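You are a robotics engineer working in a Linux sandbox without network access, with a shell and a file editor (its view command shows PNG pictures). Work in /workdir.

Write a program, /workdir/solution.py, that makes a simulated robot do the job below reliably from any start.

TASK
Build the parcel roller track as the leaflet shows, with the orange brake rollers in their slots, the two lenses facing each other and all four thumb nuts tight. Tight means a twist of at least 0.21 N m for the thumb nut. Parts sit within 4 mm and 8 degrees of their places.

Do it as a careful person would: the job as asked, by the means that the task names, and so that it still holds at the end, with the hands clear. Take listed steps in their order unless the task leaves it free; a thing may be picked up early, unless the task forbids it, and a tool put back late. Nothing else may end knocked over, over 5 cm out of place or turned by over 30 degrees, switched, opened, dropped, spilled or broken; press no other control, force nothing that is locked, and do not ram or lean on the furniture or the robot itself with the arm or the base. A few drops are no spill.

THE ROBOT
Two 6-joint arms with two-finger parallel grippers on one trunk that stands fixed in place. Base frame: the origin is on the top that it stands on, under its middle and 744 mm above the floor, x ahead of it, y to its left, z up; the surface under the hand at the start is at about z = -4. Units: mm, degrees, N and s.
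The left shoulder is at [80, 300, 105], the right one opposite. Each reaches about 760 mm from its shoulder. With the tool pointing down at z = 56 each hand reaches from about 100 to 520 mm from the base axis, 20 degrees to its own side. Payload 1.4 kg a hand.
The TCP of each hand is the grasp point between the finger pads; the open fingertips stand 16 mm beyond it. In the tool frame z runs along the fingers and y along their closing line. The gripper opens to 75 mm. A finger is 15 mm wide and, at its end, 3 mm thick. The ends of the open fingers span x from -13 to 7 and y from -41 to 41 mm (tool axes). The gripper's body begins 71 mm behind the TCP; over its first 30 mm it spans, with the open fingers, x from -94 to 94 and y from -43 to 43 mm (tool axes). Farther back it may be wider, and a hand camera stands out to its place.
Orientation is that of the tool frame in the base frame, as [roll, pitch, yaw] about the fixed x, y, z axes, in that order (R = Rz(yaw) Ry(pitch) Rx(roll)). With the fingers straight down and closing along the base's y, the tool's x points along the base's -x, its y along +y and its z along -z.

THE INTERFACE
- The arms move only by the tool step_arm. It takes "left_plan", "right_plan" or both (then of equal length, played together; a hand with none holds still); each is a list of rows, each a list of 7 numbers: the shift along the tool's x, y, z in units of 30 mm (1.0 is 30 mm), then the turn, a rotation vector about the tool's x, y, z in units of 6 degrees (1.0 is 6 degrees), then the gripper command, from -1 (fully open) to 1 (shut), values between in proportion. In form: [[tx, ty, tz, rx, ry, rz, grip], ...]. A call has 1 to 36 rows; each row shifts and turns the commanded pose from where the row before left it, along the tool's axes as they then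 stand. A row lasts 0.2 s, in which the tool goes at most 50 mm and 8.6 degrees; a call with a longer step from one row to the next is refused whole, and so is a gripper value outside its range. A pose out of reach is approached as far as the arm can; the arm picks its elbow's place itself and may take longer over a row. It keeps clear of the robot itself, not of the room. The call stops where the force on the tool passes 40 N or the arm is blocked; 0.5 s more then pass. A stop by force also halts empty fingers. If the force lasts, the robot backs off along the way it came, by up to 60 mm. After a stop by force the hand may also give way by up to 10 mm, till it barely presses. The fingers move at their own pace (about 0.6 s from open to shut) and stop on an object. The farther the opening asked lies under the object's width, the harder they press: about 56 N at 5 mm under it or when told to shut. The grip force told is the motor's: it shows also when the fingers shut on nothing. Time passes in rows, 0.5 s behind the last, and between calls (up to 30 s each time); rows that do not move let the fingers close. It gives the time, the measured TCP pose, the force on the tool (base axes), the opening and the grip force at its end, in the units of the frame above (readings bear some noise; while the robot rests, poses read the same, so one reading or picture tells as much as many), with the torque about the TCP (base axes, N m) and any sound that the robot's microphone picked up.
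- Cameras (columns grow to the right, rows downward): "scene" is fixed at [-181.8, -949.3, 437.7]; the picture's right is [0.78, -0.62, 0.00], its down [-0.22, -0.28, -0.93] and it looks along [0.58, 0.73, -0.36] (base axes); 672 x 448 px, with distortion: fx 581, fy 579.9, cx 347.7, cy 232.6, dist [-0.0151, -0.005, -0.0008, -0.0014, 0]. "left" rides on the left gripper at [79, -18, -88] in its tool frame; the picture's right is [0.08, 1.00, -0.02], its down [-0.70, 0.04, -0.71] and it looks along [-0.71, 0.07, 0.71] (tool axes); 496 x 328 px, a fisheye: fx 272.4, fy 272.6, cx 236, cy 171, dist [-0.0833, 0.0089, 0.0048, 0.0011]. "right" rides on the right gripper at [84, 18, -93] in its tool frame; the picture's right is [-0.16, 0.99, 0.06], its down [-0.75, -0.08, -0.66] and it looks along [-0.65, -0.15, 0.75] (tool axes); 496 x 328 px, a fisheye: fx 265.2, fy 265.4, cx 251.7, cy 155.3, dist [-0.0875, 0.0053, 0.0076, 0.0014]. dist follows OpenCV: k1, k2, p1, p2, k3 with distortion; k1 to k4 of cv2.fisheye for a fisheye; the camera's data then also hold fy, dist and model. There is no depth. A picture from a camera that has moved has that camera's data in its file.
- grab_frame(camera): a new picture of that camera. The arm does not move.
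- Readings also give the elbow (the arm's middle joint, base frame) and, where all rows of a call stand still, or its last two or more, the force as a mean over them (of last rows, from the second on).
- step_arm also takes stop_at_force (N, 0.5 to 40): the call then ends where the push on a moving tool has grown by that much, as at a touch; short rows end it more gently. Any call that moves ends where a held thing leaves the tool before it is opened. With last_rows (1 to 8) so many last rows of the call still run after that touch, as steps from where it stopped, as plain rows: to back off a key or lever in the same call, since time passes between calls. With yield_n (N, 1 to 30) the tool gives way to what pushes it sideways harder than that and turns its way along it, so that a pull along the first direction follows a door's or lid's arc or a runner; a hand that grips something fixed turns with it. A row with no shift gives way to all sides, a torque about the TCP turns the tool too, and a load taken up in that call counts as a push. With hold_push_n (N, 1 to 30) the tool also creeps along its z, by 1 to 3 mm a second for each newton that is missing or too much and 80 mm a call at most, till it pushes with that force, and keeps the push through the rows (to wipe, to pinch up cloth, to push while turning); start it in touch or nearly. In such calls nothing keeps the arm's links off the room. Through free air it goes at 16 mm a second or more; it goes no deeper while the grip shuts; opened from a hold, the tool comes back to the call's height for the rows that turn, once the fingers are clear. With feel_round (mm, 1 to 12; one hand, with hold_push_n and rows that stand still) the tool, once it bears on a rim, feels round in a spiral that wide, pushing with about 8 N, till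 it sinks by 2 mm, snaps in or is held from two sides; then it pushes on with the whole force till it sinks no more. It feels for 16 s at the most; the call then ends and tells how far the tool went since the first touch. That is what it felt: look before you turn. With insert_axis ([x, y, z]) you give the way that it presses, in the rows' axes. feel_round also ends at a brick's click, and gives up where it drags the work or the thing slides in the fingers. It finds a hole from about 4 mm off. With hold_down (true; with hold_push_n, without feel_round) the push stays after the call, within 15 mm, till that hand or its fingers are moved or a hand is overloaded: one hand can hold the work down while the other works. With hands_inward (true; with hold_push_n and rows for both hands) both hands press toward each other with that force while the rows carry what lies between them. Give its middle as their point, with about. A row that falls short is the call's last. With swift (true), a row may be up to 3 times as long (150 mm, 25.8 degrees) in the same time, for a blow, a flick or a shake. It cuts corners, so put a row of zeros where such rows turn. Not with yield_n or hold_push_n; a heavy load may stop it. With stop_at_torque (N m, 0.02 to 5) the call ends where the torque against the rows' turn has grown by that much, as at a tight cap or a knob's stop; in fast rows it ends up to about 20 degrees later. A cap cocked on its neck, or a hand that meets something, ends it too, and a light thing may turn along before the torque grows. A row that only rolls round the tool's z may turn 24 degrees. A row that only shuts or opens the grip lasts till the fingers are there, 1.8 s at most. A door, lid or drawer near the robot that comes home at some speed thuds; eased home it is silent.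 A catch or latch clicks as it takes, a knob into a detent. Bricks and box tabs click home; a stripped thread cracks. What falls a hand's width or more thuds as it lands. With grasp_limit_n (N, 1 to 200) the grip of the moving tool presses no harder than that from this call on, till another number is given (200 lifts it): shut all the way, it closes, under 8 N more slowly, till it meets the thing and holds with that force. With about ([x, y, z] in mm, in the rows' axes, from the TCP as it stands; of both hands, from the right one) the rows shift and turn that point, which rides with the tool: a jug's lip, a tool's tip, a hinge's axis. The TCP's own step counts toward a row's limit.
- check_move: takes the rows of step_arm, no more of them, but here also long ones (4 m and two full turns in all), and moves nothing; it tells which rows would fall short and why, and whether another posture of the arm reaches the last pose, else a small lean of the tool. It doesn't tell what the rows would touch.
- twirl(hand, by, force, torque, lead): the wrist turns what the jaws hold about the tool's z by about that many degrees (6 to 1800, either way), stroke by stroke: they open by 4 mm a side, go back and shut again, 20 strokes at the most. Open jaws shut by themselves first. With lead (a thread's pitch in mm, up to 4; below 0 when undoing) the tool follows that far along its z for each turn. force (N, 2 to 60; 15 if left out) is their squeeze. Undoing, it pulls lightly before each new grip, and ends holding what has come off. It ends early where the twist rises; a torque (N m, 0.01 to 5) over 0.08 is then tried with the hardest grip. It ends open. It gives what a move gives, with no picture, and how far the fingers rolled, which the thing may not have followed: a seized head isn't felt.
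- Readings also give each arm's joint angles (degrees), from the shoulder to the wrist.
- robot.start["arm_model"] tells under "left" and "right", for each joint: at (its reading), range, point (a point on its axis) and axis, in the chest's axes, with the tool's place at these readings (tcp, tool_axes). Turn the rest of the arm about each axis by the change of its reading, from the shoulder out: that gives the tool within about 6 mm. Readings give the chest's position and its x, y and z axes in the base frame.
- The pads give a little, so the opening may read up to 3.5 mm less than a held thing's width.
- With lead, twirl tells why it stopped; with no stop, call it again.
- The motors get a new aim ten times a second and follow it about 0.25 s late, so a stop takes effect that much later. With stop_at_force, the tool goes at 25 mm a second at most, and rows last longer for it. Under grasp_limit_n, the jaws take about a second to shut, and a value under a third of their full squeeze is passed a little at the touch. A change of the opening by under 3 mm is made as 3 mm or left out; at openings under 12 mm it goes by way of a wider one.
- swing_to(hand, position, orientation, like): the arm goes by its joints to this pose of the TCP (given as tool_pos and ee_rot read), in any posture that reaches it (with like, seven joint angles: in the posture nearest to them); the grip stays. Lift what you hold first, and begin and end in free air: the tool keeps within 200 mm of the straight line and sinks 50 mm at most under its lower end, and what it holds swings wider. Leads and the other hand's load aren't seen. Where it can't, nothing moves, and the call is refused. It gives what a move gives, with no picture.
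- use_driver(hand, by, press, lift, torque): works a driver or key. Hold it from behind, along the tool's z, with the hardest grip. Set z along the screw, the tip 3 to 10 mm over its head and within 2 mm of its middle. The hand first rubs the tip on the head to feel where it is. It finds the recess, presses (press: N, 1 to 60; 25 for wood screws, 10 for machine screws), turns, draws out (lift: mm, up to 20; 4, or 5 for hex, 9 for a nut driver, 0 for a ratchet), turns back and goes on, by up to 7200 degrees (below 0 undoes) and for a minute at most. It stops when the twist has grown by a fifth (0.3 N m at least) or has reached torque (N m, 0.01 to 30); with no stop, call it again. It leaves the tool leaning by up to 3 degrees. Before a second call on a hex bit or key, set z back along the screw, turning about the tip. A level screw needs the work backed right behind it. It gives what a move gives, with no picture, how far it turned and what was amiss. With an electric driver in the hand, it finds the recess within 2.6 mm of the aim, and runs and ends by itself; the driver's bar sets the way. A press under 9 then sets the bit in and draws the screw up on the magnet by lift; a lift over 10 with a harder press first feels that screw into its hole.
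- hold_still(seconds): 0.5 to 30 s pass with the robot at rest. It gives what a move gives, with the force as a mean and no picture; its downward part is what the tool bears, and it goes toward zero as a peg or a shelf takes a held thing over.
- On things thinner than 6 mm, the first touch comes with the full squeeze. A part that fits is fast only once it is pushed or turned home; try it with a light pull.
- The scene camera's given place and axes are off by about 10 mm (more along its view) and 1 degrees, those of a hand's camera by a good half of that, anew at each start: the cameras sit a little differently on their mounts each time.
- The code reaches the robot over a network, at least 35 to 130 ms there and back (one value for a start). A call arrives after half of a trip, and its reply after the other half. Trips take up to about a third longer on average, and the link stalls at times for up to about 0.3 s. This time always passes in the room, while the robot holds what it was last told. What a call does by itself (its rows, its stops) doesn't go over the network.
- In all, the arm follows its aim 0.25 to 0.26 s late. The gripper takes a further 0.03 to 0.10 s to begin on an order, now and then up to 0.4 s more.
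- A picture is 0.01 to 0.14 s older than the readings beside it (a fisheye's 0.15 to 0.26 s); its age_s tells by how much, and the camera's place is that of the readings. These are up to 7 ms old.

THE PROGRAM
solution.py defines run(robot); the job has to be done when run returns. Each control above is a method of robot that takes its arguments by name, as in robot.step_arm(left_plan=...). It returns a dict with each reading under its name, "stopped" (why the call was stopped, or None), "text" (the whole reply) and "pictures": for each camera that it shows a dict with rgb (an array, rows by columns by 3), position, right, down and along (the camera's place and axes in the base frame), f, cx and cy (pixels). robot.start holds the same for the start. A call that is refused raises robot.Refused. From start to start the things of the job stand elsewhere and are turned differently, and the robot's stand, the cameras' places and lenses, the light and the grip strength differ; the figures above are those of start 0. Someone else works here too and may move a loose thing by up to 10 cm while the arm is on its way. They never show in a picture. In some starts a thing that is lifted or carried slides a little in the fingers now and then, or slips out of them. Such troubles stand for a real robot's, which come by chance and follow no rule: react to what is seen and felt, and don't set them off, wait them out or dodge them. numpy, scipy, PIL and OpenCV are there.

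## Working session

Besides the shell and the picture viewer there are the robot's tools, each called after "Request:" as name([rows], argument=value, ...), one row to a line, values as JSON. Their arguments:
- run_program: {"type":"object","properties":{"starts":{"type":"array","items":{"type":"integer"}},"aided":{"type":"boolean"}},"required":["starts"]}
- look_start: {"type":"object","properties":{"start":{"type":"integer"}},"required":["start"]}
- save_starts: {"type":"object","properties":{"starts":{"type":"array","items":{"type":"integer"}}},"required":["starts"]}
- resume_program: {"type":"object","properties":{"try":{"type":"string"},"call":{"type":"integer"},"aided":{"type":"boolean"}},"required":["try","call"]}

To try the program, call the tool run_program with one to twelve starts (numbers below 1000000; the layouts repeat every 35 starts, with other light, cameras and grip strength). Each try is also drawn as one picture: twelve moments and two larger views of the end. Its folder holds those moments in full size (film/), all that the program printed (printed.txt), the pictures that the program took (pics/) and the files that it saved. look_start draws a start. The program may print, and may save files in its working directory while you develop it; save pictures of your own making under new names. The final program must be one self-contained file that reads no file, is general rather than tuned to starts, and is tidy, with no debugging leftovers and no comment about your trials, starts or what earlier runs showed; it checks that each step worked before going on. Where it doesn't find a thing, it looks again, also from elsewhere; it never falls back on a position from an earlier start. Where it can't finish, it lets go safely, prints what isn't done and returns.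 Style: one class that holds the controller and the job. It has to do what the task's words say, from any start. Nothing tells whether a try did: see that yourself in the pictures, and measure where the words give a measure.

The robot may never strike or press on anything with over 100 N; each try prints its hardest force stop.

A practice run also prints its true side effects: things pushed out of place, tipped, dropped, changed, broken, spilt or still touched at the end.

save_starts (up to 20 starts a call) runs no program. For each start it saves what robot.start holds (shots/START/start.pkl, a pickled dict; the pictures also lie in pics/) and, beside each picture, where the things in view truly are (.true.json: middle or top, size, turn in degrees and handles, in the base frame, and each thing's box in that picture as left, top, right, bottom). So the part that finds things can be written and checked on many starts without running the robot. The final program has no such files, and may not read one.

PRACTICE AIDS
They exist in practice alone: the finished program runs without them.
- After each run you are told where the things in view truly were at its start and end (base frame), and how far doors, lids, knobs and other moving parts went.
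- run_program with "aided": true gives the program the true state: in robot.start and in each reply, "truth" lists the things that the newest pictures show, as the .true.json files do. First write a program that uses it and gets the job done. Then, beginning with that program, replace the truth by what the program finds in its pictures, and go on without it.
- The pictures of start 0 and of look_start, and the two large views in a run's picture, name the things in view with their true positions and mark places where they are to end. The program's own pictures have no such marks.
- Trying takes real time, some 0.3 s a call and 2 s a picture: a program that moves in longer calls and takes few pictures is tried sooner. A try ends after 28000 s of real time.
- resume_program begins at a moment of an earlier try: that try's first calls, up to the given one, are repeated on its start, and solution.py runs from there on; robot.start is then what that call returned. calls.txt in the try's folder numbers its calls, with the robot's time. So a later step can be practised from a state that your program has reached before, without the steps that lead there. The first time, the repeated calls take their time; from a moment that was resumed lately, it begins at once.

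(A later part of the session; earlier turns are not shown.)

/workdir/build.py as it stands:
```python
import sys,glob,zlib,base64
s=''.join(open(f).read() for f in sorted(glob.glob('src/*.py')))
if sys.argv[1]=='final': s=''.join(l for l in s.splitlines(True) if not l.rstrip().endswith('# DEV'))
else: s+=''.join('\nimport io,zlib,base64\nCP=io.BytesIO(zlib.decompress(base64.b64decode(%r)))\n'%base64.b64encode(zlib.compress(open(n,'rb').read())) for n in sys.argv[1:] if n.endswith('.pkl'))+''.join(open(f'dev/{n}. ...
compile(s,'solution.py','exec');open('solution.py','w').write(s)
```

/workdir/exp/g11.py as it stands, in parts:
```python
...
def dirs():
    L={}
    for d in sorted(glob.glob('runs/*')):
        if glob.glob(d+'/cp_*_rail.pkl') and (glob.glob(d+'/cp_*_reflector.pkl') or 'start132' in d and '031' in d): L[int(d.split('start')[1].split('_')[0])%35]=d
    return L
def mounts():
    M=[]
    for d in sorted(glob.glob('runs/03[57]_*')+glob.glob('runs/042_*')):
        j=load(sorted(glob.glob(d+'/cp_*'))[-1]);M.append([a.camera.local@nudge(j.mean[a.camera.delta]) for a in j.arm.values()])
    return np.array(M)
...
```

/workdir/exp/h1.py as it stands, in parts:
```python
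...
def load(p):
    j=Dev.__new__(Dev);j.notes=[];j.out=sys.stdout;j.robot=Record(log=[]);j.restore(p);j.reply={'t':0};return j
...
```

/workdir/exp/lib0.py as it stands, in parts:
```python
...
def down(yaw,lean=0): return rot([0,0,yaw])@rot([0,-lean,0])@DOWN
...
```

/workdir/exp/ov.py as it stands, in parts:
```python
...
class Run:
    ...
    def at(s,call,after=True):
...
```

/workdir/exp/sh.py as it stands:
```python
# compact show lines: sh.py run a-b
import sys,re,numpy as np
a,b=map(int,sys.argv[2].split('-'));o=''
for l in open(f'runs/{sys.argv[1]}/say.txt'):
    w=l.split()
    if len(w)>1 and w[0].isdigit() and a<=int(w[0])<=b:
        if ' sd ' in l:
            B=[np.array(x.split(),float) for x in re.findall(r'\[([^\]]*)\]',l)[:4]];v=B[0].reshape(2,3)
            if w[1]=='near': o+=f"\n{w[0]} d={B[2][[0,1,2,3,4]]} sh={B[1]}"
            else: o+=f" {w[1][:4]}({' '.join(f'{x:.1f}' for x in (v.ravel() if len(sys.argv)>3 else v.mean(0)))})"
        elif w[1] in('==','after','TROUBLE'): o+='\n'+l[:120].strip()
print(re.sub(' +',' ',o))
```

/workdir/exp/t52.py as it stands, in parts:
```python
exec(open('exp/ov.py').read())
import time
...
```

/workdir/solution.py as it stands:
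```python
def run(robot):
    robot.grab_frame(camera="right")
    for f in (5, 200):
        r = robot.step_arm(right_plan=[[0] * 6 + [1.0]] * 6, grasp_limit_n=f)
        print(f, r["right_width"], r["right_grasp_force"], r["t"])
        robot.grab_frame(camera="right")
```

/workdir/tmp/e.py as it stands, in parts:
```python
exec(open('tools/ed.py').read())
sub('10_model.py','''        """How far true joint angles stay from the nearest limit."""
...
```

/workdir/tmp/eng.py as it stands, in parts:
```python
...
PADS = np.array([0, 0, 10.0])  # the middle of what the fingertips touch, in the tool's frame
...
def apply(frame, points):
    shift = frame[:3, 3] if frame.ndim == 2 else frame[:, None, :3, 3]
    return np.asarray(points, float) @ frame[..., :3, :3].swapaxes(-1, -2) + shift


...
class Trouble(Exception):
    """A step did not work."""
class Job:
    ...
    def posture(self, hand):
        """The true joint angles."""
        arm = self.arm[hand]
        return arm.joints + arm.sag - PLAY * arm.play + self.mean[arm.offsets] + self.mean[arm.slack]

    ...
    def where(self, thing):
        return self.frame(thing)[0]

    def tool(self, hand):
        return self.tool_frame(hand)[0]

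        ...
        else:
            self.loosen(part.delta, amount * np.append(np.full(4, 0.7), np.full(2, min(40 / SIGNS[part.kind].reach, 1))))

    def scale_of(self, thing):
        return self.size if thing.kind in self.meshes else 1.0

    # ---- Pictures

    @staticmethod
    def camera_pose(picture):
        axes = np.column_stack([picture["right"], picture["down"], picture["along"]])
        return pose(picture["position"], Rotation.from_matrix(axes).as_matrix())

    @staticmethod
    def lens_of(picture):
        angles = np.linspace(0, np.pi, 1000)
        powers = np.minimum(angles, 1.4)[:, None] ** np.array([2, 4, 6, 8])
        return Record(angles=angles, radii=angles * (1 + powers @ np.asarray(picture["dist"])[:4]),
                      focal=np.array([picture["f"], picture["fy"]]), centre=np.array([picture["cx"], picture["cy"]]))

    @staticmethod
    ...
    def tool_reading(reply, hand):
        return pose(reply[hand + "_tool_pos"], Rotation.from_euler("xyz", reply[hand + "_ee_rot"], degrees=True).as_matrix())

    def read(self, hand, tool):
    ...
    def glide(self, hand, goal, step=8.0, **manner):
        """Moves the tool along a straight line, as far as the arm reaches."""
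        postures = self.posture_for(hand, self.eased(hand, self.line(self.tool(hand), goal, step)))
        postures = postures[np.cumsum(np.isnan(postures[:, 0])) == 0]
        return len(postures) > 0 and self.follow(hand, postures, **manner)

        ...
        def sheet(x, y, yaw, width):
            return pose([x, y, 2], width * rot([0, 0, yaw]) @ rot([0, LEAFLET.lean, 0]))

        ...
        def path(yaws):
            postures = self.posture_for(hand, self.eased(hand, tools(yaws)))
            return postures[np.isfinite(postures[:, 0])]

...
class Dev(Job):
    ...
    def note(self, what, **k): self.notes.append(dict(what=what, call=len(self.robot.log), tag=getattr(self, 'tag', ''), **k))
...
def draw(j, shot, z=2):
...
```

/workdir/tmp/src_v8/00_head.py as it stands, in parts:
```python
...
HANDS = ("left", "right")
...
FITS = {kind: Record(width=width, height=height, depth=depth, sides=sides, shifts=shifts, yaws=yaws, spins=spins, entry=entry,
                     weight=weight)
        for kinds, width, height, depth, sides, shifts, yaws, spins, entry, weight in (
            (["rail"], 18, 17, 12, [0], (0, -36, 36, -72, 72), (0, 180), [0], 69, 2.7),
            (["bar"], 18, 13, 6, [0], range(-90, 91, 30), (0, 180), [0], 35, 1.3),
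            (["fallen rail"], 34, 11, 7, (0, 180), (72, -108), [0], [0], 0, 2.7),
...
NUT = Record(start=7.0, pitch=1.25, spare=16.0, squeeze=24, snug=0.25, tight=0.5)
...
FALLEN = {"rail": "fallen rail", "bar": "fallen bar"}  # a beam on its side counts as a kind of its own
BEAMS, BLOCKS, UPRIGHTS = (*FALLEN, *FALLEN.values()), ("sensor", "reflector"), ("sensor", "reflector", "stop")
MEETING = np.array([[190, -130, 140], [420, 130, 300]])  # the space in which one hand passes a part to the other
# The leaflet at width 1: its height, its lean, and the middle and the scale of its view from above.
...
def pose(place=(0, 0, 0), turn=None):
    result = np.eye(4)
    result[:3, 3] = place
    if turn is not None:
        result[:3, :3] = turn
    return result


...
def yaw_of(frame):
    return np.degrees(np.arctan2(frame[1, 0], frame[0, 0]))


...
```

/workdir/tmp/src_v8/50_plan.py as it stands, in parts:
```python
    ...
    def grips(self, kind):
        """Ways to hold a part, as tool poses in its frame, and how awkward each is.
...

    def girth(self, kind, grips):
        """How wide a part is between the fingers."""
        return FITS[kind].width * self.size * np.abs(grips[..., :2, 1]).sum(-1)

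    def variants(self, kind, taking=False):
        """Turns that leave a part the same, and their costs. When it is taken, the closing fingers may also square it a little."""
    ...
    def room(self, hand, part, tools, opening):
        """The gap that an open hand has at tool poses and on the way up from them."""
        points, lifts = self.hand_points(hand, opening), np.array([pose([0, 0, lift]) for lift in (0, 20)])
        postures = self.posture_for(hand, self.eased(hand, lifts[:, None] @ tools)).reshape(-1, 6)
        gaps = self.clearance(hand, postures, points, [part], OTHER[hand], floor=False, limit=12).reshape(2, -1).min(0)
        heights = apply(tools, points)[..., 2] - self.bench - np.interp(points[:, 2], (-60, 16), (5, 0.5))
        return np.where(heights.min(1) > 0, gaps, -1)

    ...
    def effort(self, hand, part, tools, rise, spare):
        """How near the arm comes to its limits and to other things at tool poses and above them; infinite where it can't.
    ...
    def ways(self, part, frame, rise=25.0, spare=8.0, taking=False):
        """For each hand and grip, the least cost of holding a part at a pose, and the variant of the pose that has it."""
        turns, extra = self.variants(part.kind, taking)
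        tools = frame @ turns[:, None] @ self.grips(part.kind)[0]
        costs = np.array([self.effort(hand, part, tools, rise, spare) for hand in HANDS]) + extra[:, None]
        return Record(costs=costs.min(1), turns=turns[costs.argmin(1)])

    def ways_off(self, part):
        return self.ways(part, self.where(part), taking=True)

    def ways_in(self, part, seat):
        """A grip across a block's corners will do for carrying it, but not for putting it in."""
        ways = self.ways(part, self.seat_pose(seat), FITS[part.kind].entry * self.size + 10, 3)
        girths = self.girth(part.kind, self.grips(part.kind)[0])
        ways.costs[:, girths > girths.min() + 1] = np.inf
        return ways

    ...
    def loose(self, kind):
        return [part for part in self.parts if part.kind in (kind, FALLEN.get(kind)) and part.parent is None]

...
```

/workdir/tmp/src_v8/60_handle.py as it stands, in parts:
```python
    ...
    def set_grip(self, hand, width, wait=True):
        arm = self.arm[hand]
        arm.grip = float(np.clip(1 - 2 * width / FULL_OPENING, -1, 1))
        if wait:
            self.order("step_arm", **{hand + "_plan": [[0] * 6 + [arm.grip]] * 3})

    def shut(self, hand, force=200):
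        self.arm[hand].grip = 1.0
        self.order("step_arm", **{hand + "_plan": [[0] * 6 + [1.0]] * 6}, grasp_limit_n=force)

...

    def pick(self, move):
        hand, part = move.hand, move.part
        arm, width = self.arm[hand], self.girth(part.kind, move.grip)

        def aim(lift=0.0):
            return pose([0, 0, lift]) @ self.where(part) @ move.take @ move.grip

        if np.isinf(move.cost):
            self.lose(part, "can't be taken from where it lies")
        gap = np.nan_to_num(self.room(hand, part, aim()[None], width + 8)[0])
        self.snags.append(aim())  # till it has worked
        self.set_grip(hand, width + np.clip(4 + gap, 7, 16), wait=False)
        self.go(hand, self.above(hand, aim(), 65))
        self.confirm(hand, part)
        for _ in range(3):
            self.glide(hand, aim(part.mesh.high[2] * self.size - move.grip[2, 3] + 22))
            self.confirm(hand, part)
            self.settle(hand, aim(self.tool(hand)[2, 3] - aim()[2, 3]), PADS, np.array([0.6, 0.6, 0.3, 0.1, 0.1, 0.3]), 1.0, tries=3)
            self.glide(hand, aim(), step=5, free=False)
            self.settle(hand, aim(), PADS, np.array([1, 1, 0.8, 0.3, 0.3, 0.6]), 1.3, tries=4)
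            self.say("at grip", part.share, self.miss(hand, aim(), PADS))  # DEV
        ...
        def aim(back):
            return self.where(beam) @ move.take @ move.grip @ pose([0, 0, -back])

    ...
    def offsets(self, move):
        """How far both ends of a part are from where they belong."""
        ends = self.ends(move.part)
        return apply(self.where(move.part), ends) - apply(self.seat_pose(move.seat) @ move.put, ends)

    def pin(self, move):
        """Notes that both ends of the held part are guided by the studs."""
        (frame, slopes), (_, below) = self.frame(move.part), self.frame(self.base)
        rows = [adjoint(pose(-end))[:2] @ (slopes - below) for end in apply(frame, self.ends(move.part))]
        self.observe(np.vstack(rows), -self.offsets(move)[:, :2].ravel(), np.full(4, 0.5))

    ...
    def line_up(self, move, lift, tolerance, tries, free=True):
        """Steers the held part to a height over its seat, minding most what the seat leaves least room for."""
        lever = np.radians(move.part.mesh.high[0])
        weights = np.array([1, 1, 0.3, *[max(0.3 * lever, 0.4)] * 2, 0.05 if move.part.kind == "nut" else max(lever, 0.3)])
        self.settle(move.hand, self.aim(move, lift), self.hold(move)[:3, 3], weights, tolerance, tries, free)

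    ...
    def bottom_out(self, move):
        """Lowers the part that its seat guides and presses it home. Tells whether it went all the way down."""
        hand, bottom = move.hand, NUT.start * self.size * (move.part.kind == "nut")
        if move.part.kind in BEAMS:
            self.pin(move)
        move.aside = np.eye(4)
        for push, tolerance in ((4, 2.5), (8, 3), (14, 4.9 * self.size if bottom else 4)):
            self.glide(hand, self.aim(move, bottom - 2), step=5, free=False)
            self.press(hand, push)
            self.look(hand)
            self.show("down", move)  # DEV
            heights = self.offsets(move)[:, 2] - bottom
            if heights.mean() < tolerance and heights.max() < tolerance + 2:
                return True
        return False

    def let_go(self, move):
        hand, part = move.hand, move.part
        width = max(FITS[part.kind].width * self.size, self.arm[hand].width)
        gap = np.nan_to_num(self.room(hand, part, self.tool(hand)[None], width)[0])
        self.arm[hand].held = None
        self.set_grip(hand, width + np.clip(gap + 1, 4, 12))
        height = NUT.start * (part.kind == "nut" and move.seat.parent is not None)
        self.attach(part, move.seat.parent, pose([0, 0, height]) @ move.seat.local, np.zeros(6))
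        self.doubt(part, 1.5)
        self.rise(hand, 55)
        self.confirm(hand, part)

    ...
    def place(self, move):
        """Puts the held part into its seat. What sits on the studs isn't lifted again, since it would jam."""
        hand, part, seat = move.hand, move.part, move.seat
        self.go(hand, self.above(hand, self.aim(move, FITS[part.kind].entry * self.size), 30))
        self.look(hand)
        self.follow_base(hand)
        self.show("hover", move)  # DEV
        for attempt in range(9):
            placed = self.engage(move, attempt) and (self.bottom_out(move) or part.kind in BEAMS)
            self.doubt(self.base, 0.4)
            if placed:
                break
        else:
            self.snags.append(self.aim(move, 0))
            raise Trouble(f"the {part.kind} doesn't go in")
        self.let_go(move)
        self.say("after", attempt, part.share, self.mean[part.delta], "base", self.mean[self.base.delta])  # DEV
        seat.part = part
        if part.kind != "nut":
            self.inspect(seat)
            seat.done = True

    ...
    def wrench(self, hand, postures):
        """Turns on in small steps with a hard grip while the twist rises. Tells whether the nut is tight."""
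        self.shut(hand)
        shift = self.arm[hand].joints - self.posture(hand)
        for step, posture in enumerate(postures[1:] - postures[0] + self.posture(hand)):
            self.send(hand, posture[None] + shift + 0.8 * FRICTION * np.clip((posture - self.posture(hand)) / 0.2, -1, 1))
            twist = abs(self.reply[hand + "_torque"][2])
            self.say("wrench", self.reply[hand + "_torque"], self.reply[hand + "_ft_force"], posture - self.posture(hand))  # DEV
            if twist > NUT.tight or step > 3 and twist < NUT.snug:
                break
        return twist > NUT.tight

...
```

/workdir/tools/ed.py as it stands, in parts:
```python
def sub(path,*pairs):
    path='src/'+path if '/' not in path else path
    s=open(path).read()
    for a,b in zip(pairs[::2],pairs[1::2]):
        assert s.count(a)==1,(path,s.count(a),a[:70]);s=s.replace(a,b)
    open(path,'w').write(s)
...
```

View /workdir/tmp/a.png

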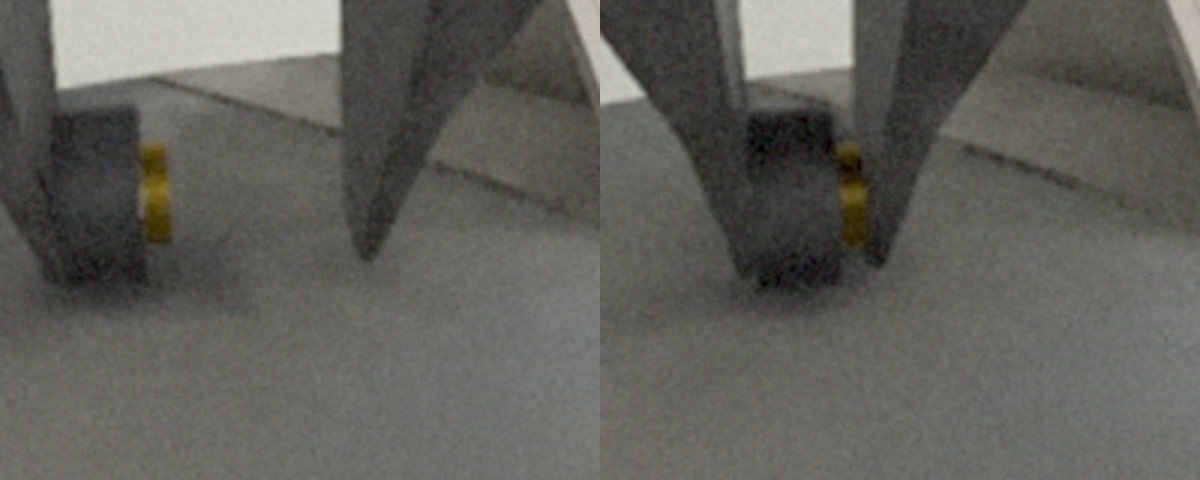

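```bash
cd /workdir; python3 - <<'E'
import pickle,numpy as np
exec(open('exp/off.py').read())
r=pickle.load(open('runs/045_start372/rec.pkl','rb'))
for i in range(901,916):
    n,a,rep=r['log'][i-1]
    if 'right_tool_pos' in rep:
        T=Job.tool_reading(rep,'right');p=apply(T,PADS);u=np.array([.88,-.47,0]);v=np.array([.47,.88,0])
        print(i,n,len(a.get('right_plan',[])),np.round([p@u,p@v,p[2]],1),np.round(T[:3,1],2),rep['right_width'],rep['right_ft_force'])
    else: print(i,n)
E
cat src/20_vision.py | grep -n "def " ; cat dev/common.py | head -60
```

```text
901 step_arm 0 [ 372.9 -195.9  380.4] [0.28 0.96 0.01] 44.4 [-0.4, 0.1, 0.3]
902 step_arm 0 [ 372.9 -195.9  380.4] [0.28 0.96 0.01] 44.4 [-0.1, -0.1, -0.4]
903 swing_to 0 [ 372.9 -195.9  380.4] [0.28 0.96 0.01] 44.4 [0.5, 0.0, -0.4]
904 step_arm 26 [ 781.4 -238.5   49.6] [ 0.53  0.85 -0.02] 44.4 [-0.4, 1.7, -0.2]
905 swing_to 0 [ 780.7 -238.7   49.3] [ 0.53  0.85 -0.02] 44.4 [0.6, 0.6, 0.3]
906 grab_frame
907 step_arm 8 [ 777.  -231.3   21.3] [ 0.51  0.86 -0.01] 44.4 [2.8, -1.4, 0.3]
908 grab_frame
909 step_arm 10 [ 778.8 -238.1   19.1] [ 0.52  0.85 -0.05] 44.4 [-2.0, 2.1, -0.6]
910 step_arm 8 [ 779.9 -239.1    5. ] [0.53 0.85 0.  ] 44.4 [-2.2, 1.6, -1.1]
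911 step_arm 6 [ 776.6 -241.5    0.9] [ 0.52  0.85 -0.02] 44.4 [-4.0, 1.5, -2.2]
912 step_arm 5 [ 776.4 -241.     0.9] [ 0.52  0.85 -0.02] 44.4 [2.6, -1.6, 0.4]
913 step_arm 5 [ 779.7 -242.3    1.9] [ 0.52  0.85 -0.02] 44.4 [0.7, 0.3, -0.5]
914 step_arm 6 [ 775.2 -242.5    0.2] [ 0.53  0.85 -0.02] 44.4 [1.1, -0.2, -0.2]
915 step_arm 6 [ 775.3 -242.4    0.2] [ 0.53  0.85 -0.02] 15.8 [-2.5, 1.1, 0.3]
5:    def camera_pose(picture):
10:    def lens_of(picture):
17:    def project(lens, points):
24:    def rays(lens, pixels):
30:    def sample(shot, layer, pixels):
33:    def develop(self, hand, picture):
61:    def scenery(self, resting=None):
71:    def stage(self, shot):
81:    def cast(self, stage, rays):
105:    def outline(self, shot, thing, stage):
153:    def edge_scores(self, shot, line, pixels, gap):
172:    def pixel_slopes(self, shot, thing, line):
180:    def seen_slopes(self, shot, thing):
187:    def search(self, shot, line, slopes, root):
204:    def edges_near(self, shot, line):
217:    def match(self, shot, thing, need=0.3):
267:    def weigh_sides(self, shot, block):
279:    def snap(self, hand):
284:    def rematch(self, shot, thing, amounts):
300:    def look(self, hand, focus=None):


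import pickle, time, traceback, sys, os
np.set_printoptions(precision=2, suppress=True, linewidth=200)
KN = {'track base': 'base', 'slotted rail': 'rail', 'guide bar': 'bar', 'roller': 'roller', 'brake roller': 'brake', 'end stop': 'stop', 'light sensor': 'sensor', 'reflector': 'reflector', 'thumb nut': 'nut'}


OUT = [sys.stdout]


class Spy:
    def __init__(s, robot):
        s.r, s.start, s.Refused, s.log, s.truth = robot, robot.start, robot.Refused, [], robot.start.get('truth')

    def __getattr__(s, name):
        def f(**k):
            try: r = getattr(s.r, name)(**k)
            except s.Refused as e:
                s.log.append((name, k, str(e))); print(len(s.log), 'REFUSED', name, str(e)[:200]); raise
            s.log.append((name, k, {a: b for a, b in r.items() if a != 'pictures'})); s.truth = r.get('truth', s.truth); s.last = r
            extra = {a: b for a, b in r.items() if b is not None and not a.startswith(('left_', 'right_', 'chest')) and a not in ('t', 'text', 'pictures', 'truth') and 'allow a turn' not in a and 'stopped in' not in a}
            if extra and name != 'grab_frame': print(len(s.log), 'EXTRA', name, str(extra)[:300], file=OUT[0], flush=True)
            return r
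        return f


class Dev(Job):
    def __init__(self, robot):
        self.notes = []; self.out = open('say.txt', 'w') if hasattr(robot, 'step_arm') else sys.stdout; OUT[0] = self.out
        if 'CP' in globals(): self.robot = Spy(robot); self.reply = robot.start
        else: super().__init__(Spy(robot))

    def note(self, what, **k): self.notes.append(dict(what=what, call=len(self.robot.log), tag=getattr(self, 'tag', ''), **k))
    def say(self, *a): print(len(self.robot.log), *[round(x, 2) if isinstance(x, float) else x for x in a], file=self.out, flush=True)
    def checkpoint(self, name, **more):
        import types
        class P(pickle.Pickler):
            def reducer_override(s, o): return (types.SimpleNamespace, (), vars(o)) if isinstance(o, Record) else NotImplemented
        n = len(self.robot.log) + getattr(self, 'n0', 0)
        with open(f'cp_{n:04d}_{name}.pkl', 'wb') as f: P(f).dump(({k: v for k, v in vars(self).items() if k not in ('robot', 'out', 'notes', 'album', 'reply', 'trials')} | dict(n0=n), more))
    def restore(self, path):
        class U(pickle.Unpickler):
            def find_class(s, m, n): return Record if n == 'SimpleNamespace' else super().find_class(m, n)
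        st, more = U(open(path, 'rb') if isinstance(path, str) else path).load(); vars(self).update(st); self.meshes = {k: mesh(v) for k, v in kit_solids().items()}; return Record(**more)
    def report(self, *a): pass
    def show(self, what, m):
        (F, sl), bs = self.frame(m.part), self.frame(self.base)[1]
        M = np.array([adjoint(pose(-p))[:2] @ (sl - bs) for p in apply(F, self.ends(m.part))]); sd = np.sqrt(np.einsum('pij,jk,pik->p', M, self.cov, M))
        self.say(what, self.offsets(m).ravel().round(1), 'sd', sd.max().round(1), 'sh', np.array([m.part.share or 0, self.base.share or 0]), self.mean[m.part.delta].round(1), self.mean[self.arm[m.hand].bias][[0, 2, 4]].round(1), self.reply.get(m.hand + '_ft_force', ''))
    def snap(self, hand):
        s = super().snap(hand); self.note('snap', hand=hand, mean=self.mean.copy(), held=[a.held and [p is a.held for p in self.parts].index(True) for a in self.arm.values()], stance=[x[:3] for x in s.stance], widths=[a.width for a in self.arm.values()], parts=[(p.kind, 'base' if p.parent is self.base and p is not self.base else p.parent, p.local, p.delta) for p in self.parts]); return s
    def look(self, hand, *a):
        s = super().look(hand, *a); self.notes[-1].update(after=self.mean.copy(), shares=[p.share for p in self.parts], points=[p.points for p in self.parts]); return s
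    def save(self): pickle.dump(dict(log=self.robot.log, notes=self.notes, start={a: b for a, b in self.robot.start.items() if a != 'pictures'}), open('rec.pkl', 'wb'))


def run(robot):
    j = Dev(robot)
    try: main(j)
    except Exception: traceback.print_exc(file=sys.stdout)
```

```bash
cd /workdir; cat > exp/n50.py <<'E'
exec(open('exp/ov.py').read())
R=Run('045_start372');ims=[]
for c in (906,908):
  for after in (False,True):
    sh=R.at(c,after);j=R.j;j.furniture=[]
    n=min((p for p in j.parts if p.kind=='nut'),key=lambda p:np.linalg.norm(j.where(p)[:2,3]-(575,-577)));print(c,after,j.where(n)[:3,3],j.tool('right')[:3,3],R.note['shares'][[p is n for p in j.parts].index(True)])
    im=draw(j,sh,2)[::-1,::-1];ims.append(np.clip(255*(im[200:560,340:720]/255.)**.6,0,255).astype(np.uint8))
sheet(ims,4)
E
OMP_NUM_THREADS=1 python3 exp/n50.py; python3 - <<'E'
import json,glob
for f in glob.glob('/workdir/runs/046_start372/pics/97*.json')+glob.glob('/workdir/shots/22/*/*.true.json')+glob.glob('/workdir/shots/22/*.true.json'): print(f)
E
```

```text
906 False [ 575.65 -577.31   -7.48] [ 574.66 -576.63   59.88] 0.7007278585716604
906 True [ 576.48 -577.36   -7.53] [ 573.93 -577.61   60.  ] 0.7007278585716604
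908 False [ 576.48 -577.36   -7.53] [ 572.45 -573.36   32.15] 0.8363430985163618
908 True [ 576.34 -577.6    -7.47] [ 574.58 -568.9    31.68] 0.8363430985163618
/workdir/runs/046_start372/pics/976_right.json
/workdir/runs/046_start372/pics/978_right.json
/workdir/shots/22/pics/000_scene.true.json
/workdir/shots/22/pics/000_right.true.json
/workdir/shots/22/pics/000_left.true.json
```

View /workdir/tmp/a.png

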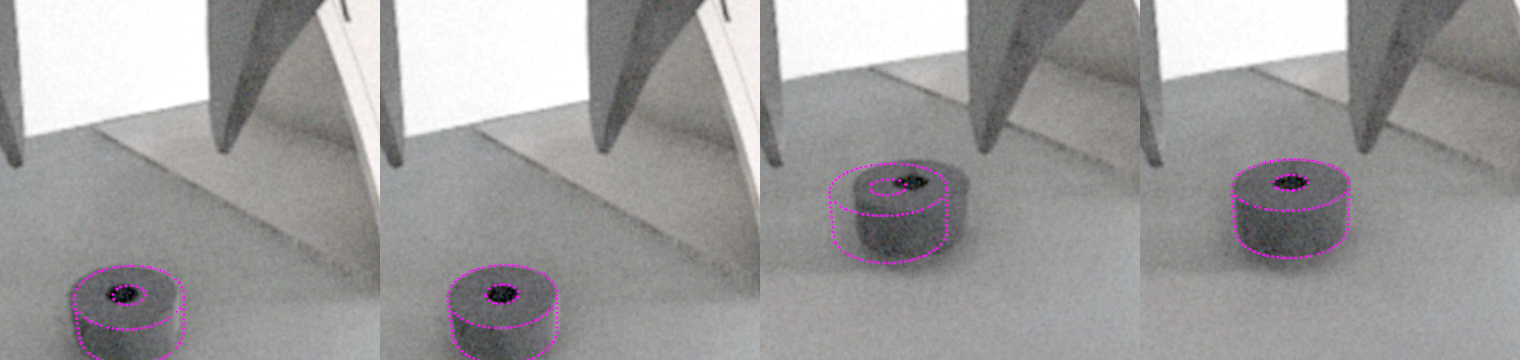

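```bash
cd /workdir; python3 - <<'E'
import pickle
r=pickle.load(open('runs/045_start372/rec.pkl','rb'))
L=[r['log'][i-1][1] for i in range(909,915)]
open('solution.py','w').write(f'''L={L!r}
def run(robot):
    for a in L:
        r=robot.step_arm(**a);print(r["right_tool_pos"]);robot.grab_frame(camera="right")
''')
E
```

```text
(no output)
```

Request:
resume_program(try="045_start372", call=908, aided=true)

```text
start 372: the program ran to its end; ended at 1899 s after 12 calls; force stops 0; side effects: the hand isn't clear of rk nut3; picture: runs/047_start372/film.png
truly, at the start (base frame, mm): track base middle [357.0, -29.0, 33.0], turned -95.0 degrees; slotted rail middle [497.0, 208.0, 9.0], turned -88.0 degrees; guide bar middle [554.0, 160.0, 2.0], turned -95.0 degrees; slotted rail middle [467.0, -300.0, 9.0], turned -94.0 degrees; guide bar middle [516.0, -274.0, 2.0], turned -96.0 degrees; roller middle [385.0, 391.0, 12.0], turned -97.0 degrees; roller middle [292.0, -450.0, 11.0], turned -86.0 degrees; roller middle [371.0, 274.0, 12.0], turned -97.0 degrees; roller middle [280.0, -273.0, 11.0], turned -86.0 degrees; brake roller middle [364.0, 215.0, 12.0], turned -97.0 degrees; roller middle [288.0, -391.0, 11.0], turned -86.0 degrees; brake roller middle [378.0, 332.0, 12.0], turned -97.0 degrees; roller middle [284.0, -332.0, 11.0], turned -86.0 degrees; end stop middle [194.0, -524.0, 36.0], turned 19.0 degrees; light sensor middle [188.0, 231.0, 17.0], turned -48.0 degrees; thumb nut middle [290.0, 494.0, -1.0], turned 15.0 degrees
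truly, at the end (base frame, mm): track base middle [357.0, -29.0, 33.0], turned -95.0 degrees; slotted rail middle [286.0, -22.0, 22.0], turned 85.0 degrees; guide bar middle [286.0, -23.0, 49.0], turned -96.0 degrees; slotted rail middle [427.0, -35.0, 22.0], turned -95.0 degrees; guide bar middle [427.0, -37.0, 49.0], turned -95.0 degrees; roller middle [369.0, 99.0, 30.0], turned -95.0 degrees; roller middle [364.0, 63.0, 30.0], turned -95.0 degrees; roller middle [358.0, -10.0, 30.0], turned -95.0 degrees; brake roller middle [351.0, -83.0, 30.0], turned -95.0 degrees; roller middle [355.0, -46.0, 30.0], turned -95.0 degrees; brake roller middle [342.0, -155.0, 30.0], turned -96.0 degrees; roller middle [360.0, 27.0, 30.0], turned -95.0 degrees; end stop middle [194.0, -524.0, 36.0], turned 19.0 degrees; light sensor middle [188.0, 231.0, 17.0], turned -48.0 degrees; thumb nut middle [302.0, 135.0, 68.0], turned 155.0 degrees; thumb nut middle [441.0, 122.0, 68.0], turned 156.0 degrees
[572.8, -575.9, 31.1]
[572.1, -578.3, 16.9]
[571.3, -577.5, 13.2]
[570.1, -577.7, 11.7]
[570.7, -578.1, 10.8]
[569.9, -577.4, 10.4]
```

```bash
cd /workdir; python3 - <<'E'
import cv2,glob,numpy as np
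P=sorted(glob.glob('runs/047_start372/pics/9*right.png'))[-6:]
ims=[cv2.resize(cv2.imread(p)[::-1,::-1][100:250,160:320],None,fx=1.6,fy=1.6,interpolation=cv2.INTER_CUBIC) for p in P]
cv2.imwrite('tmp/a.png',np.hstack([np.clip(255*(i/255.)**0.6,0,255).astype(np.uint8) for i in ims]))
E
```

```text
(no output)
```

View /workdir/tmp/a.png

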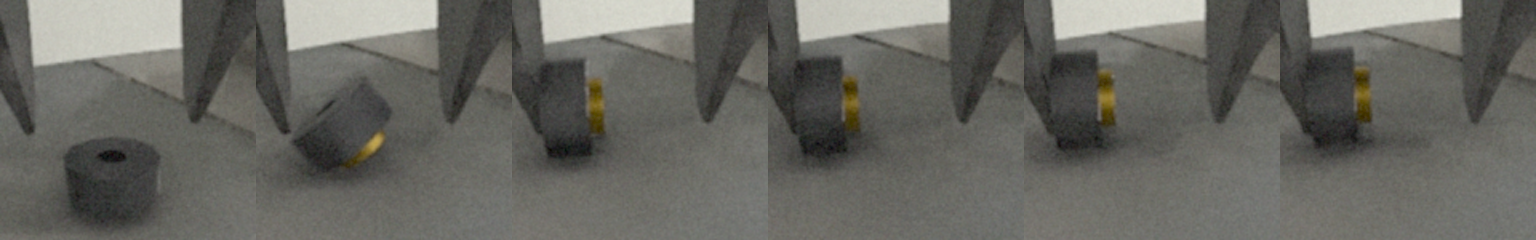

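```bash
cd /workdir; python3 - <<'E'
exec(open('tools/ed.py').read())
sub('src/50_plan.py',
'''        turns, extra = self.variants(part.kind, taking)
        tools = frame @ turns[:, None] @ self.grips(part.kind)[0]
        costs = np.array([self.effort(hand, part, tools, rise, spare) for hand in HANDS]) + extra[:, None]
        return''',
'''        (turns, extra), grips = self.variants(part.kind, taking), self.grips(part.kind)[0]
        costs = np.array([self.effort(hand, part, frame @ turns[:, None] @ grips, rise, spare) for hand in HANDS])
        costs += np.outer(extra, np.where(self.cornerwise(grips), 20, 1))
        return''',
'''        girths = self.girth(part.kind, self.grips(part.kind)[0])
        ways.costs[:, girths > girths.min() + 1] = np.inf
''','''        ways.costs[:, self.cornerwise(self.grips(part.kind)[0])] = np.inf
''',
'''    def girth(self, kind, grips):
        """How wide a part is between the fingers."""
        return FITS[kind].width * self.size * np.abs(grips[..., :2, 1]).sum(-1)
''','''    @staticmethod
    def cornerwise(grips):
        """Which grips take a block by two corners. They hold only if the fingers meet these squarely."""
        return np.abs(grips[..., :2, 1]).sum(-1) > 1.2
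''')
sub('src/60_handle.py',
'''        arm, width = self.arm[hand], self.girth(part.kind, move.grip)
''','''        arm, width = self.arm[hand], FITS[part.kind].width * self.size * np.sqrt(1 + self.cornerwise(move.grip))
''',
'''        gap = np.nan_to_num(self.room(hand, part, aim()[None], width + 8)[0])
        self.snags.append(aim())  # till it has worked
        self.set_grip(hand, width + np.clip(4 + gap, 7, 16), wait=False)
''','''        self.set_grip(hand, self.opening(hand, part, aim()[None], width), wait=False)
        self.snags.append(aim())  # till it has worked
''',
'''    def pick(self, move):
''','''    def opening(self, hand, part, tools, width):
        """How far to open round a part: wide where there is room, since the hand sways, else halfway to the next thing."""
        narrow, wide = (self.effort(hand, part, tools, 0, spare)[0] for spare in (8, 36))
        if wide < narrow + 0.3:
            return width + 30
        return width + np.clip(4 + np.nan_to_num(self.room(hand, part, tools, width + 8)[0]), 7, 16)

    def pick(self, move):
''',
'''        """Lowers the part that its seat guides and presses it home. Tells whether it went all the way down."""
        hand, bottom = move.hand, NUT.start * self.size * (move.part.kind == "nut")
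        if move.part.kind in BEAMS:
            self.pin(move)
        move.aside = np.eye(4)
        for push, tolerance in ((4, 2.5), (8, 3), (14, 4.9 * self.size if bottom else 4)):
''','''        """Lowers the part that its seat guides and presses it home. Tells whether it went all the way down.

        A bar that stops short is drawn outward, off the ends of the rollers' barrels.
        """
        hand, bottom = move.hand, NUT.start * self.size * (move.part.kind == "nut")
        if move.part.kind in BEAMS:
            self.pin(move)
        move.aside = np.eye(4)
        for push, tolerance, outward in ((4, 2.5, 0), (8, 3, 4), (14, 4.9 * self.size if bottom else 4, 8)):
            if outward and move.part.kind == "bar":
                move.aside = pose([0, outward * np.sign(move.seat.local[1, 3]), 0])
                self.glide(hand, self.aim(move, 8), step=3, free=False)
''',
'''    def let_go(self, move):
''','''    def centre(self, move):
        """Slides a roller in its slots till its barrel is clear of both rails, to leave room for the bars."""
        for _ in range(4):
            self.say("axial", self.offsets(move).mean(0) @ self.where(move.part)[:3, 0])  # DEV
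            if abs(self.offsets(move).mean(0) @ self.where(move.part)[:3, 0]) > 1.1:
                self.line_up(move, 0, 0, 1, free=False)

    def let_go(self, move):
''',
'''            raise Trouble(f"the {part.kind} doesn't go in")
        self.let_go(move)
''','''            raise Trouble(f"the {part.kind} doesn't go in")
        if part.kind in ROLLERS:
            self.centre(move)
        self.let_go(move)
''',
'''        """Turns on in small steps with a hard grip while the twist rises. Tells whether the nut is tight."""
        self.shut(hand)
        shift = self.arm[hand].joints - self.posture(hand)
''','''        """Turns on in small steps with a hard grip, unless the nut still runs freely. Tells whether it is tight."""
        self.shut(hand)
        shift, twist = self.arm[hand].joints - self.posture(hand), 0.0
''',
'''            twist = abs(self.reply[hand + "_torque"][2])
''','''            twist = max(twist, abs(self.reply[hand + "_torque"][2]))
''')
sub('src/00_head.py',
'''BEAMS, BLOCKS, UPRIGHTS = (*FALLEN, *FALLEN.values()), ("sensor", "reflector"), ("sensor", "reflector", "stop")
''','''BEAMS, ROLLERS = (*FALLEN, *FALLEN.values()), ("roller", "brake")
BLOCKS, UPRIGHTS = ("sensor", "reflector"), ("sensor", "reflector", "stop")
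''')
E
python3 build.py full; ls runs/045_start261 | grep cp_ | tail -12 | tr '\n' ' '; grep -E "== reflector" runs/045_start261/say.txt | head -1
cat > exp/g50.py <<'E'
exec(open('exp/g11.py').read().split("def one")[0])
def one(a):
    k,d=a;res=collections.defaultdict(list)
    cps=sorted(glob.glob(d+f'/cp_*_nut.pkl'))
    if not cps: return ''
    j=load(cps[-1]);j.snags=[]
    for m in M[PICK]:
        for arm,mm in zip(j.arm.values(),m): arm.camera.local=mm;j.mean[arm.camera.delta]=0
        for kind in BLOCKS:
            for n,p in enumerate(j.loose(kind)):
                w=j.ways_off(p);G,aw=j.grips(kind);c=w.costs+aw;b=np.unravel_index(c.argmin(),c.shape)
                res[kind,tuple(j.where(p)[:2,3].round().astype(int).tolist())].append((c.min(),f"{c.min():.0f}{'D'*int(j.cornerwise(G[b[1]]))}s{yaw_of(w.turns[b]):.0f}/{c[:,~j.cornerwise(G)].min():.0f}"))
    return '\n'.join(f'{k} {d[5:]} {key} {[x[1] for x in v]}' for key,v in res.items() if max(x[0] for x in v)>10)
M=mounts();o=np.argsort(M[:,:,0,3].mean(1));PICK=o[[0,len(o)//2,-2,-1]]
print('\n'.join(x for x in par(one,sorted(dirs().items())+[(16,'runs/045_start226'),(16,'runs/042_start191'),(16,'runs/035_start156')]) if x))
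E
OMP_NUM_THREADS=1 timeout 570 python3 exp/g50.py
```

```text
cp_1220_reflector.pkl cp_1342_reflector.pkl cp_1464_reflector.pkl cp_1591_reflector.pkl cp_1714_reflector.pkl cp_1837_reflector.pkl cp_1965_reflector.pkl cp_2093_reflector.pkl cp_2216_reflector.pkl cp_2337_reflector.pkl cp_2458_reflector.pkl cp_2586_end.pkl 1205 == reflector left 16.01 [-0.29  0.29 -0.91] [ 2.01 -2.01 44.21] [-19.   274.96] to [363.76 311.03] False t 2372.3Traceback (most recent call last):
  File "/workdir/exp/g50.py", line 1, in <module>
    exec(open('exp/g11.py').read().split("def one")[0])
    ~~~~^^^^^^^^^^^^^^^^^^^^^^^^^^^^^^^^^^^^^^^^^^^^^^^
  File "<string>", line 1
    exec(open('exp/h1.py').read().split("
                                        ^
SyntaxError: unterminated string literal (detected at line 1)
```

```bash
cd /workdir; sed -i '1s/.*/exec(open("exp\/g11.py").read())/' exp/g50.py; OMP_NUM_THREADS=1 timeout 570 python3 exp/g50.py
```

```text
16 045_start261 ('reflector', (-19, 275)) ['13Ds0/inf', '13Ds0/inf', '13Ds0/inf', '13Ds0/22']
17 042_start227 ('sensor', (108, 407)) ['22s21/22', '26s21/26', '22s21/22', '26s21/26']
22 025_start127 ('reflector', (726, 129)) ['12s21/12', '12s21/12', '12s21/12', '12s21/12']
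16 045_start226 ('reflector', (-19, 275)) ['13Ds0/inf', '13Ds0/inf', '13Ds0/inf', '13Ds0/22']
16 042_start191 ('reflector', (-18, 275)) ['14Ds0/inf', '14Ds0/inf', '14Ds0/inf', '14Ds0/inf']
16 035_start156 ('reflector', (-20, 274)) ['13Ds0/inf', '13Ds0/inf', '13Ds0/inf', '13Ds0/23']
```

```bash
cd /workdir; cat dev/u_nut.py; python3 build.py part u_nut runs/045_start503/cp_0449_bar.pkl; grep -E "==|at grip|width|TROUBLE|EXTRA|on nut|raked|find" runs/045_start202/say.txt | awk '$1>=860 && $1<=1120' | cut -c1-260
```

```text
UNTIL=('nut',);TMAX=1800
920 EXTRA step_arm {'stopped': 'stopped in row 5 (left hand): the torque grew by the amount asked; the commanded pose is now the measured one'}
938 == nut left inf [ 0.82  0.   -0.57] [-7.42  0.   15.98] [ 126.37 -250.6 ] to [-156.  -69.] True t 1938.2
938 == rake right [-36. 113. -98.] inf [ 126.37 -250.6 ] 1938.2
938 TROUBLE the nut can't be taken from where it lies
949 find [('nut', 0.38), ('nut', 0.07)]
949 == nut left inf [ 0.82  0.   -0.57] [-7.42  0.   15.98] [ 128.03 -250.81] to [-156.  -69.] True t 1964.3
949 == rake right [-36. 113. -98.] inf [ 128.03 -250.81] 1964.3
949 TROUBLE the nut can't be taken from where it lies
960 find [('nut', 0.46), ('nut', 0.04)]
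960 == nut left inf [ 0.82  0.   -0.57] [-7.42  0.   15.98] [ 128.89 -250.55] to [-156.  -69.] True t 1987.7
960 == rake right [-36. 113. -98.] inf [ 128.89 -250.55] 1987.7
960 TROUBLE the nut can't be taken from where it lies
971 find [('nut', 0.34), ('nut', 0.04)]
971 == nut right 78.44 [-0.5   0.   -0.87] [ 4.5   0.   18.68] [ 130.78 -248.15] to [ 174.83 -102.97] False t 2017.2
971 == rake right [-36. 113. -98.] inf [ 130.78 -248.15] 2017.2
972 EXTRA step_arm {'right hand out of reach, approached as far as the arm can': "row 22 (row 22: the arm would meet the robot's body; short by 9.0 mm and 2.0 degrees)"}
973 TROUBLE the right arm was stopped on its way
975 == nut right 86.44 [-0.5   0.   -0.87] [ 4.5   0.   18.68] [ 130.78 -248.15] to [167.2  -54.35] False t 2040.0
975 == rake right [-36. 113. -98.] inf [ 130.78 -248.15] 2040.0
976 EXTRA step_arm {'right hand out of reach, approached as far as the arm can': "row 6 (row 6: the arm would meet the robot's body; short by 9.0 mm and 3.0 degrees)"}
977 TROUBLE the right arm was stopped on its way
979 == nut right 94.44 [-0.5   0.   -0.87] [ 4.5   0.   18.68] [ 130.78 -248.15] to [218.46 -79.41] False t 2060.1
979 == rake right [-36. 113. -98.] inf [ 130.78 -248.15] 2060.1
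987 at grip 0.78 [0.36 0.08 0.3  0.05 0.04 0.06]
988 width 26.5 27.21
1000 == nut left 2.87 [-0.1   0.   -0.99] [ 0.94  0.   19.83] [218.41 -80.48] to [-156.  -69.] True t 2115.4
1014 at grip 0.78 [ 0.62  0.67 -0.19  0.64 -1.04 -0.28]
1015 width 26.0 27.2
1035 == strokes left [-0.31  0.   -0.95] [-195. -290.]
```

Request:
resume_program(try="045_start503", call=449, aided=true)

```text
start 503: the program ran to its end; ended at 983 s after 85 calls; force stops 0; side effects: none; picture: runs/048_start503/film.png
truly, at the start (base frame, mm): track base middle [233.0, 183.0, 31.0], turned -89.0 degrees; slotted rail middle [411.0, 403.0, 8.0], turned -94.0 degrees; guide bar middle [474.0, 455.0, 1.0], turned -99.0 degrees; slotted rail middle [440.0, -54.0, 8.0], turned -84.0 degrees; guide bar middle [491.0, -49.0, 1.0], turned -89.0 degrees; roller middle [228.0, 616.0, 11.0], turned -118.0 degrees; roller middle [329.0, -255.0, 11.0], turned -89.0 degrees; roller middle [174.0, 513.0, 11.0], turned -118.0 degrees; roller middle [326.0, -81.0, 11.0], turned -89.0 degrees; brake roller middle [147.0, 461.0, 11.0], turned -118.0 degrees; roller middle [328.0, -197.0, 11.0], turned -89.0 degrees; brake roller middle [201.0, 564.0, 11.0], turned -118.0 degrees; roller middle [327.0, -139.0, 11.0], turned -89.0 degrees; end stop middle [215.0, -343.0, 34.0], turned 75.0 degrees; light sensor middle [329.0, 633.0, 16.0], turned 41.0 degrees; reflector middle [193.0, 707.0, 16.0], turned 68.0 degrees
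truly, at the end (base frame, mm): track base middle [233.0, 183.0, 31.0], turned -89.0 degrees; slotted rail middle [162.0, 183.0, 21.0], turned 91.0 degrees; guide bar middle [303.0, 184.0, 48.0], turned 91.0 degrees; slotted rail middle [302.0, 184.0, 21.0], turned -89.0 degrees; guide bar middle [163.0, 183.0, 52.0], turned -89.0 degrees; roller middle [228.0, 310.0, 29.0], turned 91.0 degrees; roller middle [236.0, 57.0, 29.0], turned -90.0 degrees; roller middle [229.0, 275.0, 29.0], turned -90.0 degrees; roller middle [230.0, 238.0, 29.0], turned -89.0 degrees; brake roller middle [230.0, 166.0, 29.0], turned -90.0 degrees; roller middle [232.0, 202.0, 29.0], turned -90.0 degrees; brake roller middle [233.0, 94.0, 29.0], turned -90.0 degrees; roller middle [235.0, 129.0, 29.0], turned -90.0 degrees; end stop middle [215.0, -343.0, 34.0], turned 75.0 degrees; light sensor middle [329.0, 633.0, 16.0], turned 41.0 degrees; reflector middle [193.0, 707.0, 16.0], turned 68.0 degrees
Not done: nut, nut, nut, nut, reflector, sensor, stop
```

```bash
cd /workdir; python3 exp/sh.py 048_start503 0-560 x | cut -c1-420
```

```text
2 == bar left 2.84 [ 0. 0. -1.] [-0. 0. 23.05] [474.64 452.77] to [ 0. 69.] True t 835.8 hove(-2.9 -1.3 64.6 -1.6 -1.3 65.5)
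19 d=[ 0.1 -0.2 -0.1 0. -0.5] sh=[1. 0.72] watc(-2.4 3.3 47.2 1.1 3.4 40.6) set(0.0 -0.4 39.3 -0.0 -0.4 40.3) in(0.0 -0.4 36.4 -0.9 -0.4 34.8) sunk(-1.1 0.7 30.6 -1.1 0.7 29.0) sunk(-0.4 1.9 19.1 0.8 2.0 18.7) down(0.2 -0.8 1.1 -0.3 -0.8 1.2)
39 after 0 0.97 [-0. 0.06 0.01 -0.02 -0. 0.01] base [ 6.61 -1.5 0. 0. 0. 2.77]
39 == bar right 4.56 [ 0.41 0. -0.91] [-4.07 0. 22.19] [491.42 -50.54] to [ 0. -69.] True t 899.3 hove(-2.3 -0.3 65.6 -6.3 -0.4 67.5)
57 d=[-0. 0.1 -0.1 0. 0.2] sh=[0.94 0.51] watc(1.7 1.8 43.7 4.7 1.8 46.1) set(0.2 -0.1 40.9 -0.1 -0.1 39.6) in(0.1 -0.4 38.5 -0.1 -0.5 35.0) sunk(-0.8 -1.1 28.4 -0.6 -1.1 27.7) sunk(-0.5 -1.3 22.4 0.3 -1.3 20.9) down(-0.1 0.1 5.7 0.1 0.1 6.8) down(0.1 0.5 4.6 -0.2 0.5 6.8) down(0.3 0.4 2.8 -1.6 0.4 6.9)
83 after 0 1.0 [ 0. -0.11 -0.03 0.03 0.02 -0.09] base [ 5.66 -1.56 0. 0. 0. 2.69]
```

```bash
cd /workdir; python3 - <<'E'
import pickle,numpy as np,cv2,glob,os
r=pickle.load(open('runs/048_start503/rec.pkl','rb'))
for i in range(68,84):
    n,a,rep=r['log'][i-1]
    if n!='grab_frame': print(i,rep['right_tool_pos'],rep['right_ee_rot'],rep['right_ft_force'],rep['right_torque'])
P=sorted(glob.glob('runs/048_start503/pics/*.png'),key=lambda p:int(os.path.basename(p).split('_')[0]))[-2:];print(P)
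cv2.imwrite('tmp/a.png',np.hstack([cv2.resize(cv2.imread(p)[::-1,::-1],None,fx=1.6,fy=1.6,interpolation=cv2.INTER_CUBIC) for p in P]))
E
```

```text
68 [161.4, 184.9, 90.6] [-179.4, 26.2, -87.8] [-0.1, 1.2, -0.3] [-0.05, -0.02, -0.01]
70 [160.4, 185.5, 75.2] [-179.4, 26.2, -87.8] [0.5, -0.3, 3.1] [0.33, 0.01, 0.07]
71 [159.4, 185.7, 75.3] [-179.4, 26.2, -87.7] [0.1, -2.0, -1.7] [0.06, 0.01, 0.02]
73 [157.8, 185.9, 77.6] [-178.4, 26.0, -87.2] [0.7, 1.3, -0.4] [-0.02, -0.02, 0.03]
74 [157.4, 186.0, 74.7] [-178.4, 26.3, -87.2] [0.6, 0.7, 2.8] [0.08, -0.07, -0.01]
75 [159.0, 185.6, 75.0] [-178.3, 26.2, -87.2] [0.9, -0.4, 0.9] [0.07, 0.0, 0.08]
77 [157.1, 186.0, 76.1] [-178.5, 25.8, -87.1] [1.4, 0.8, -1.8] [0.06, 0.01, 0.09]
78 [156.5, 186.0, 74.2] [-178.2, 26.6, -86.8] [0.9, -3.0, -0.9] [0.12, 0.02, 0.09]
79 [157.5, 185.7, 74.3] [-178.1, 26.6, -86.8] [1.3, -0.8, 0.8] [-0.12, 0.03, 0.15]
81 [157.6, 185.8, 74.5] [-178.1, 26.6, -86.8] [0.3, 0.8, 0.0] [-0.04, -0.01, 0.02]
82 [161.4, 182.8, 127.6] [-178.1, 26.2, -86.9] [-1.1, -1.1, 0.1] [0.0, -0.04, -0.01]
['runs/048_start503/pics/578_right.png', 'runs/048_start503/pics/581_right.png']
```

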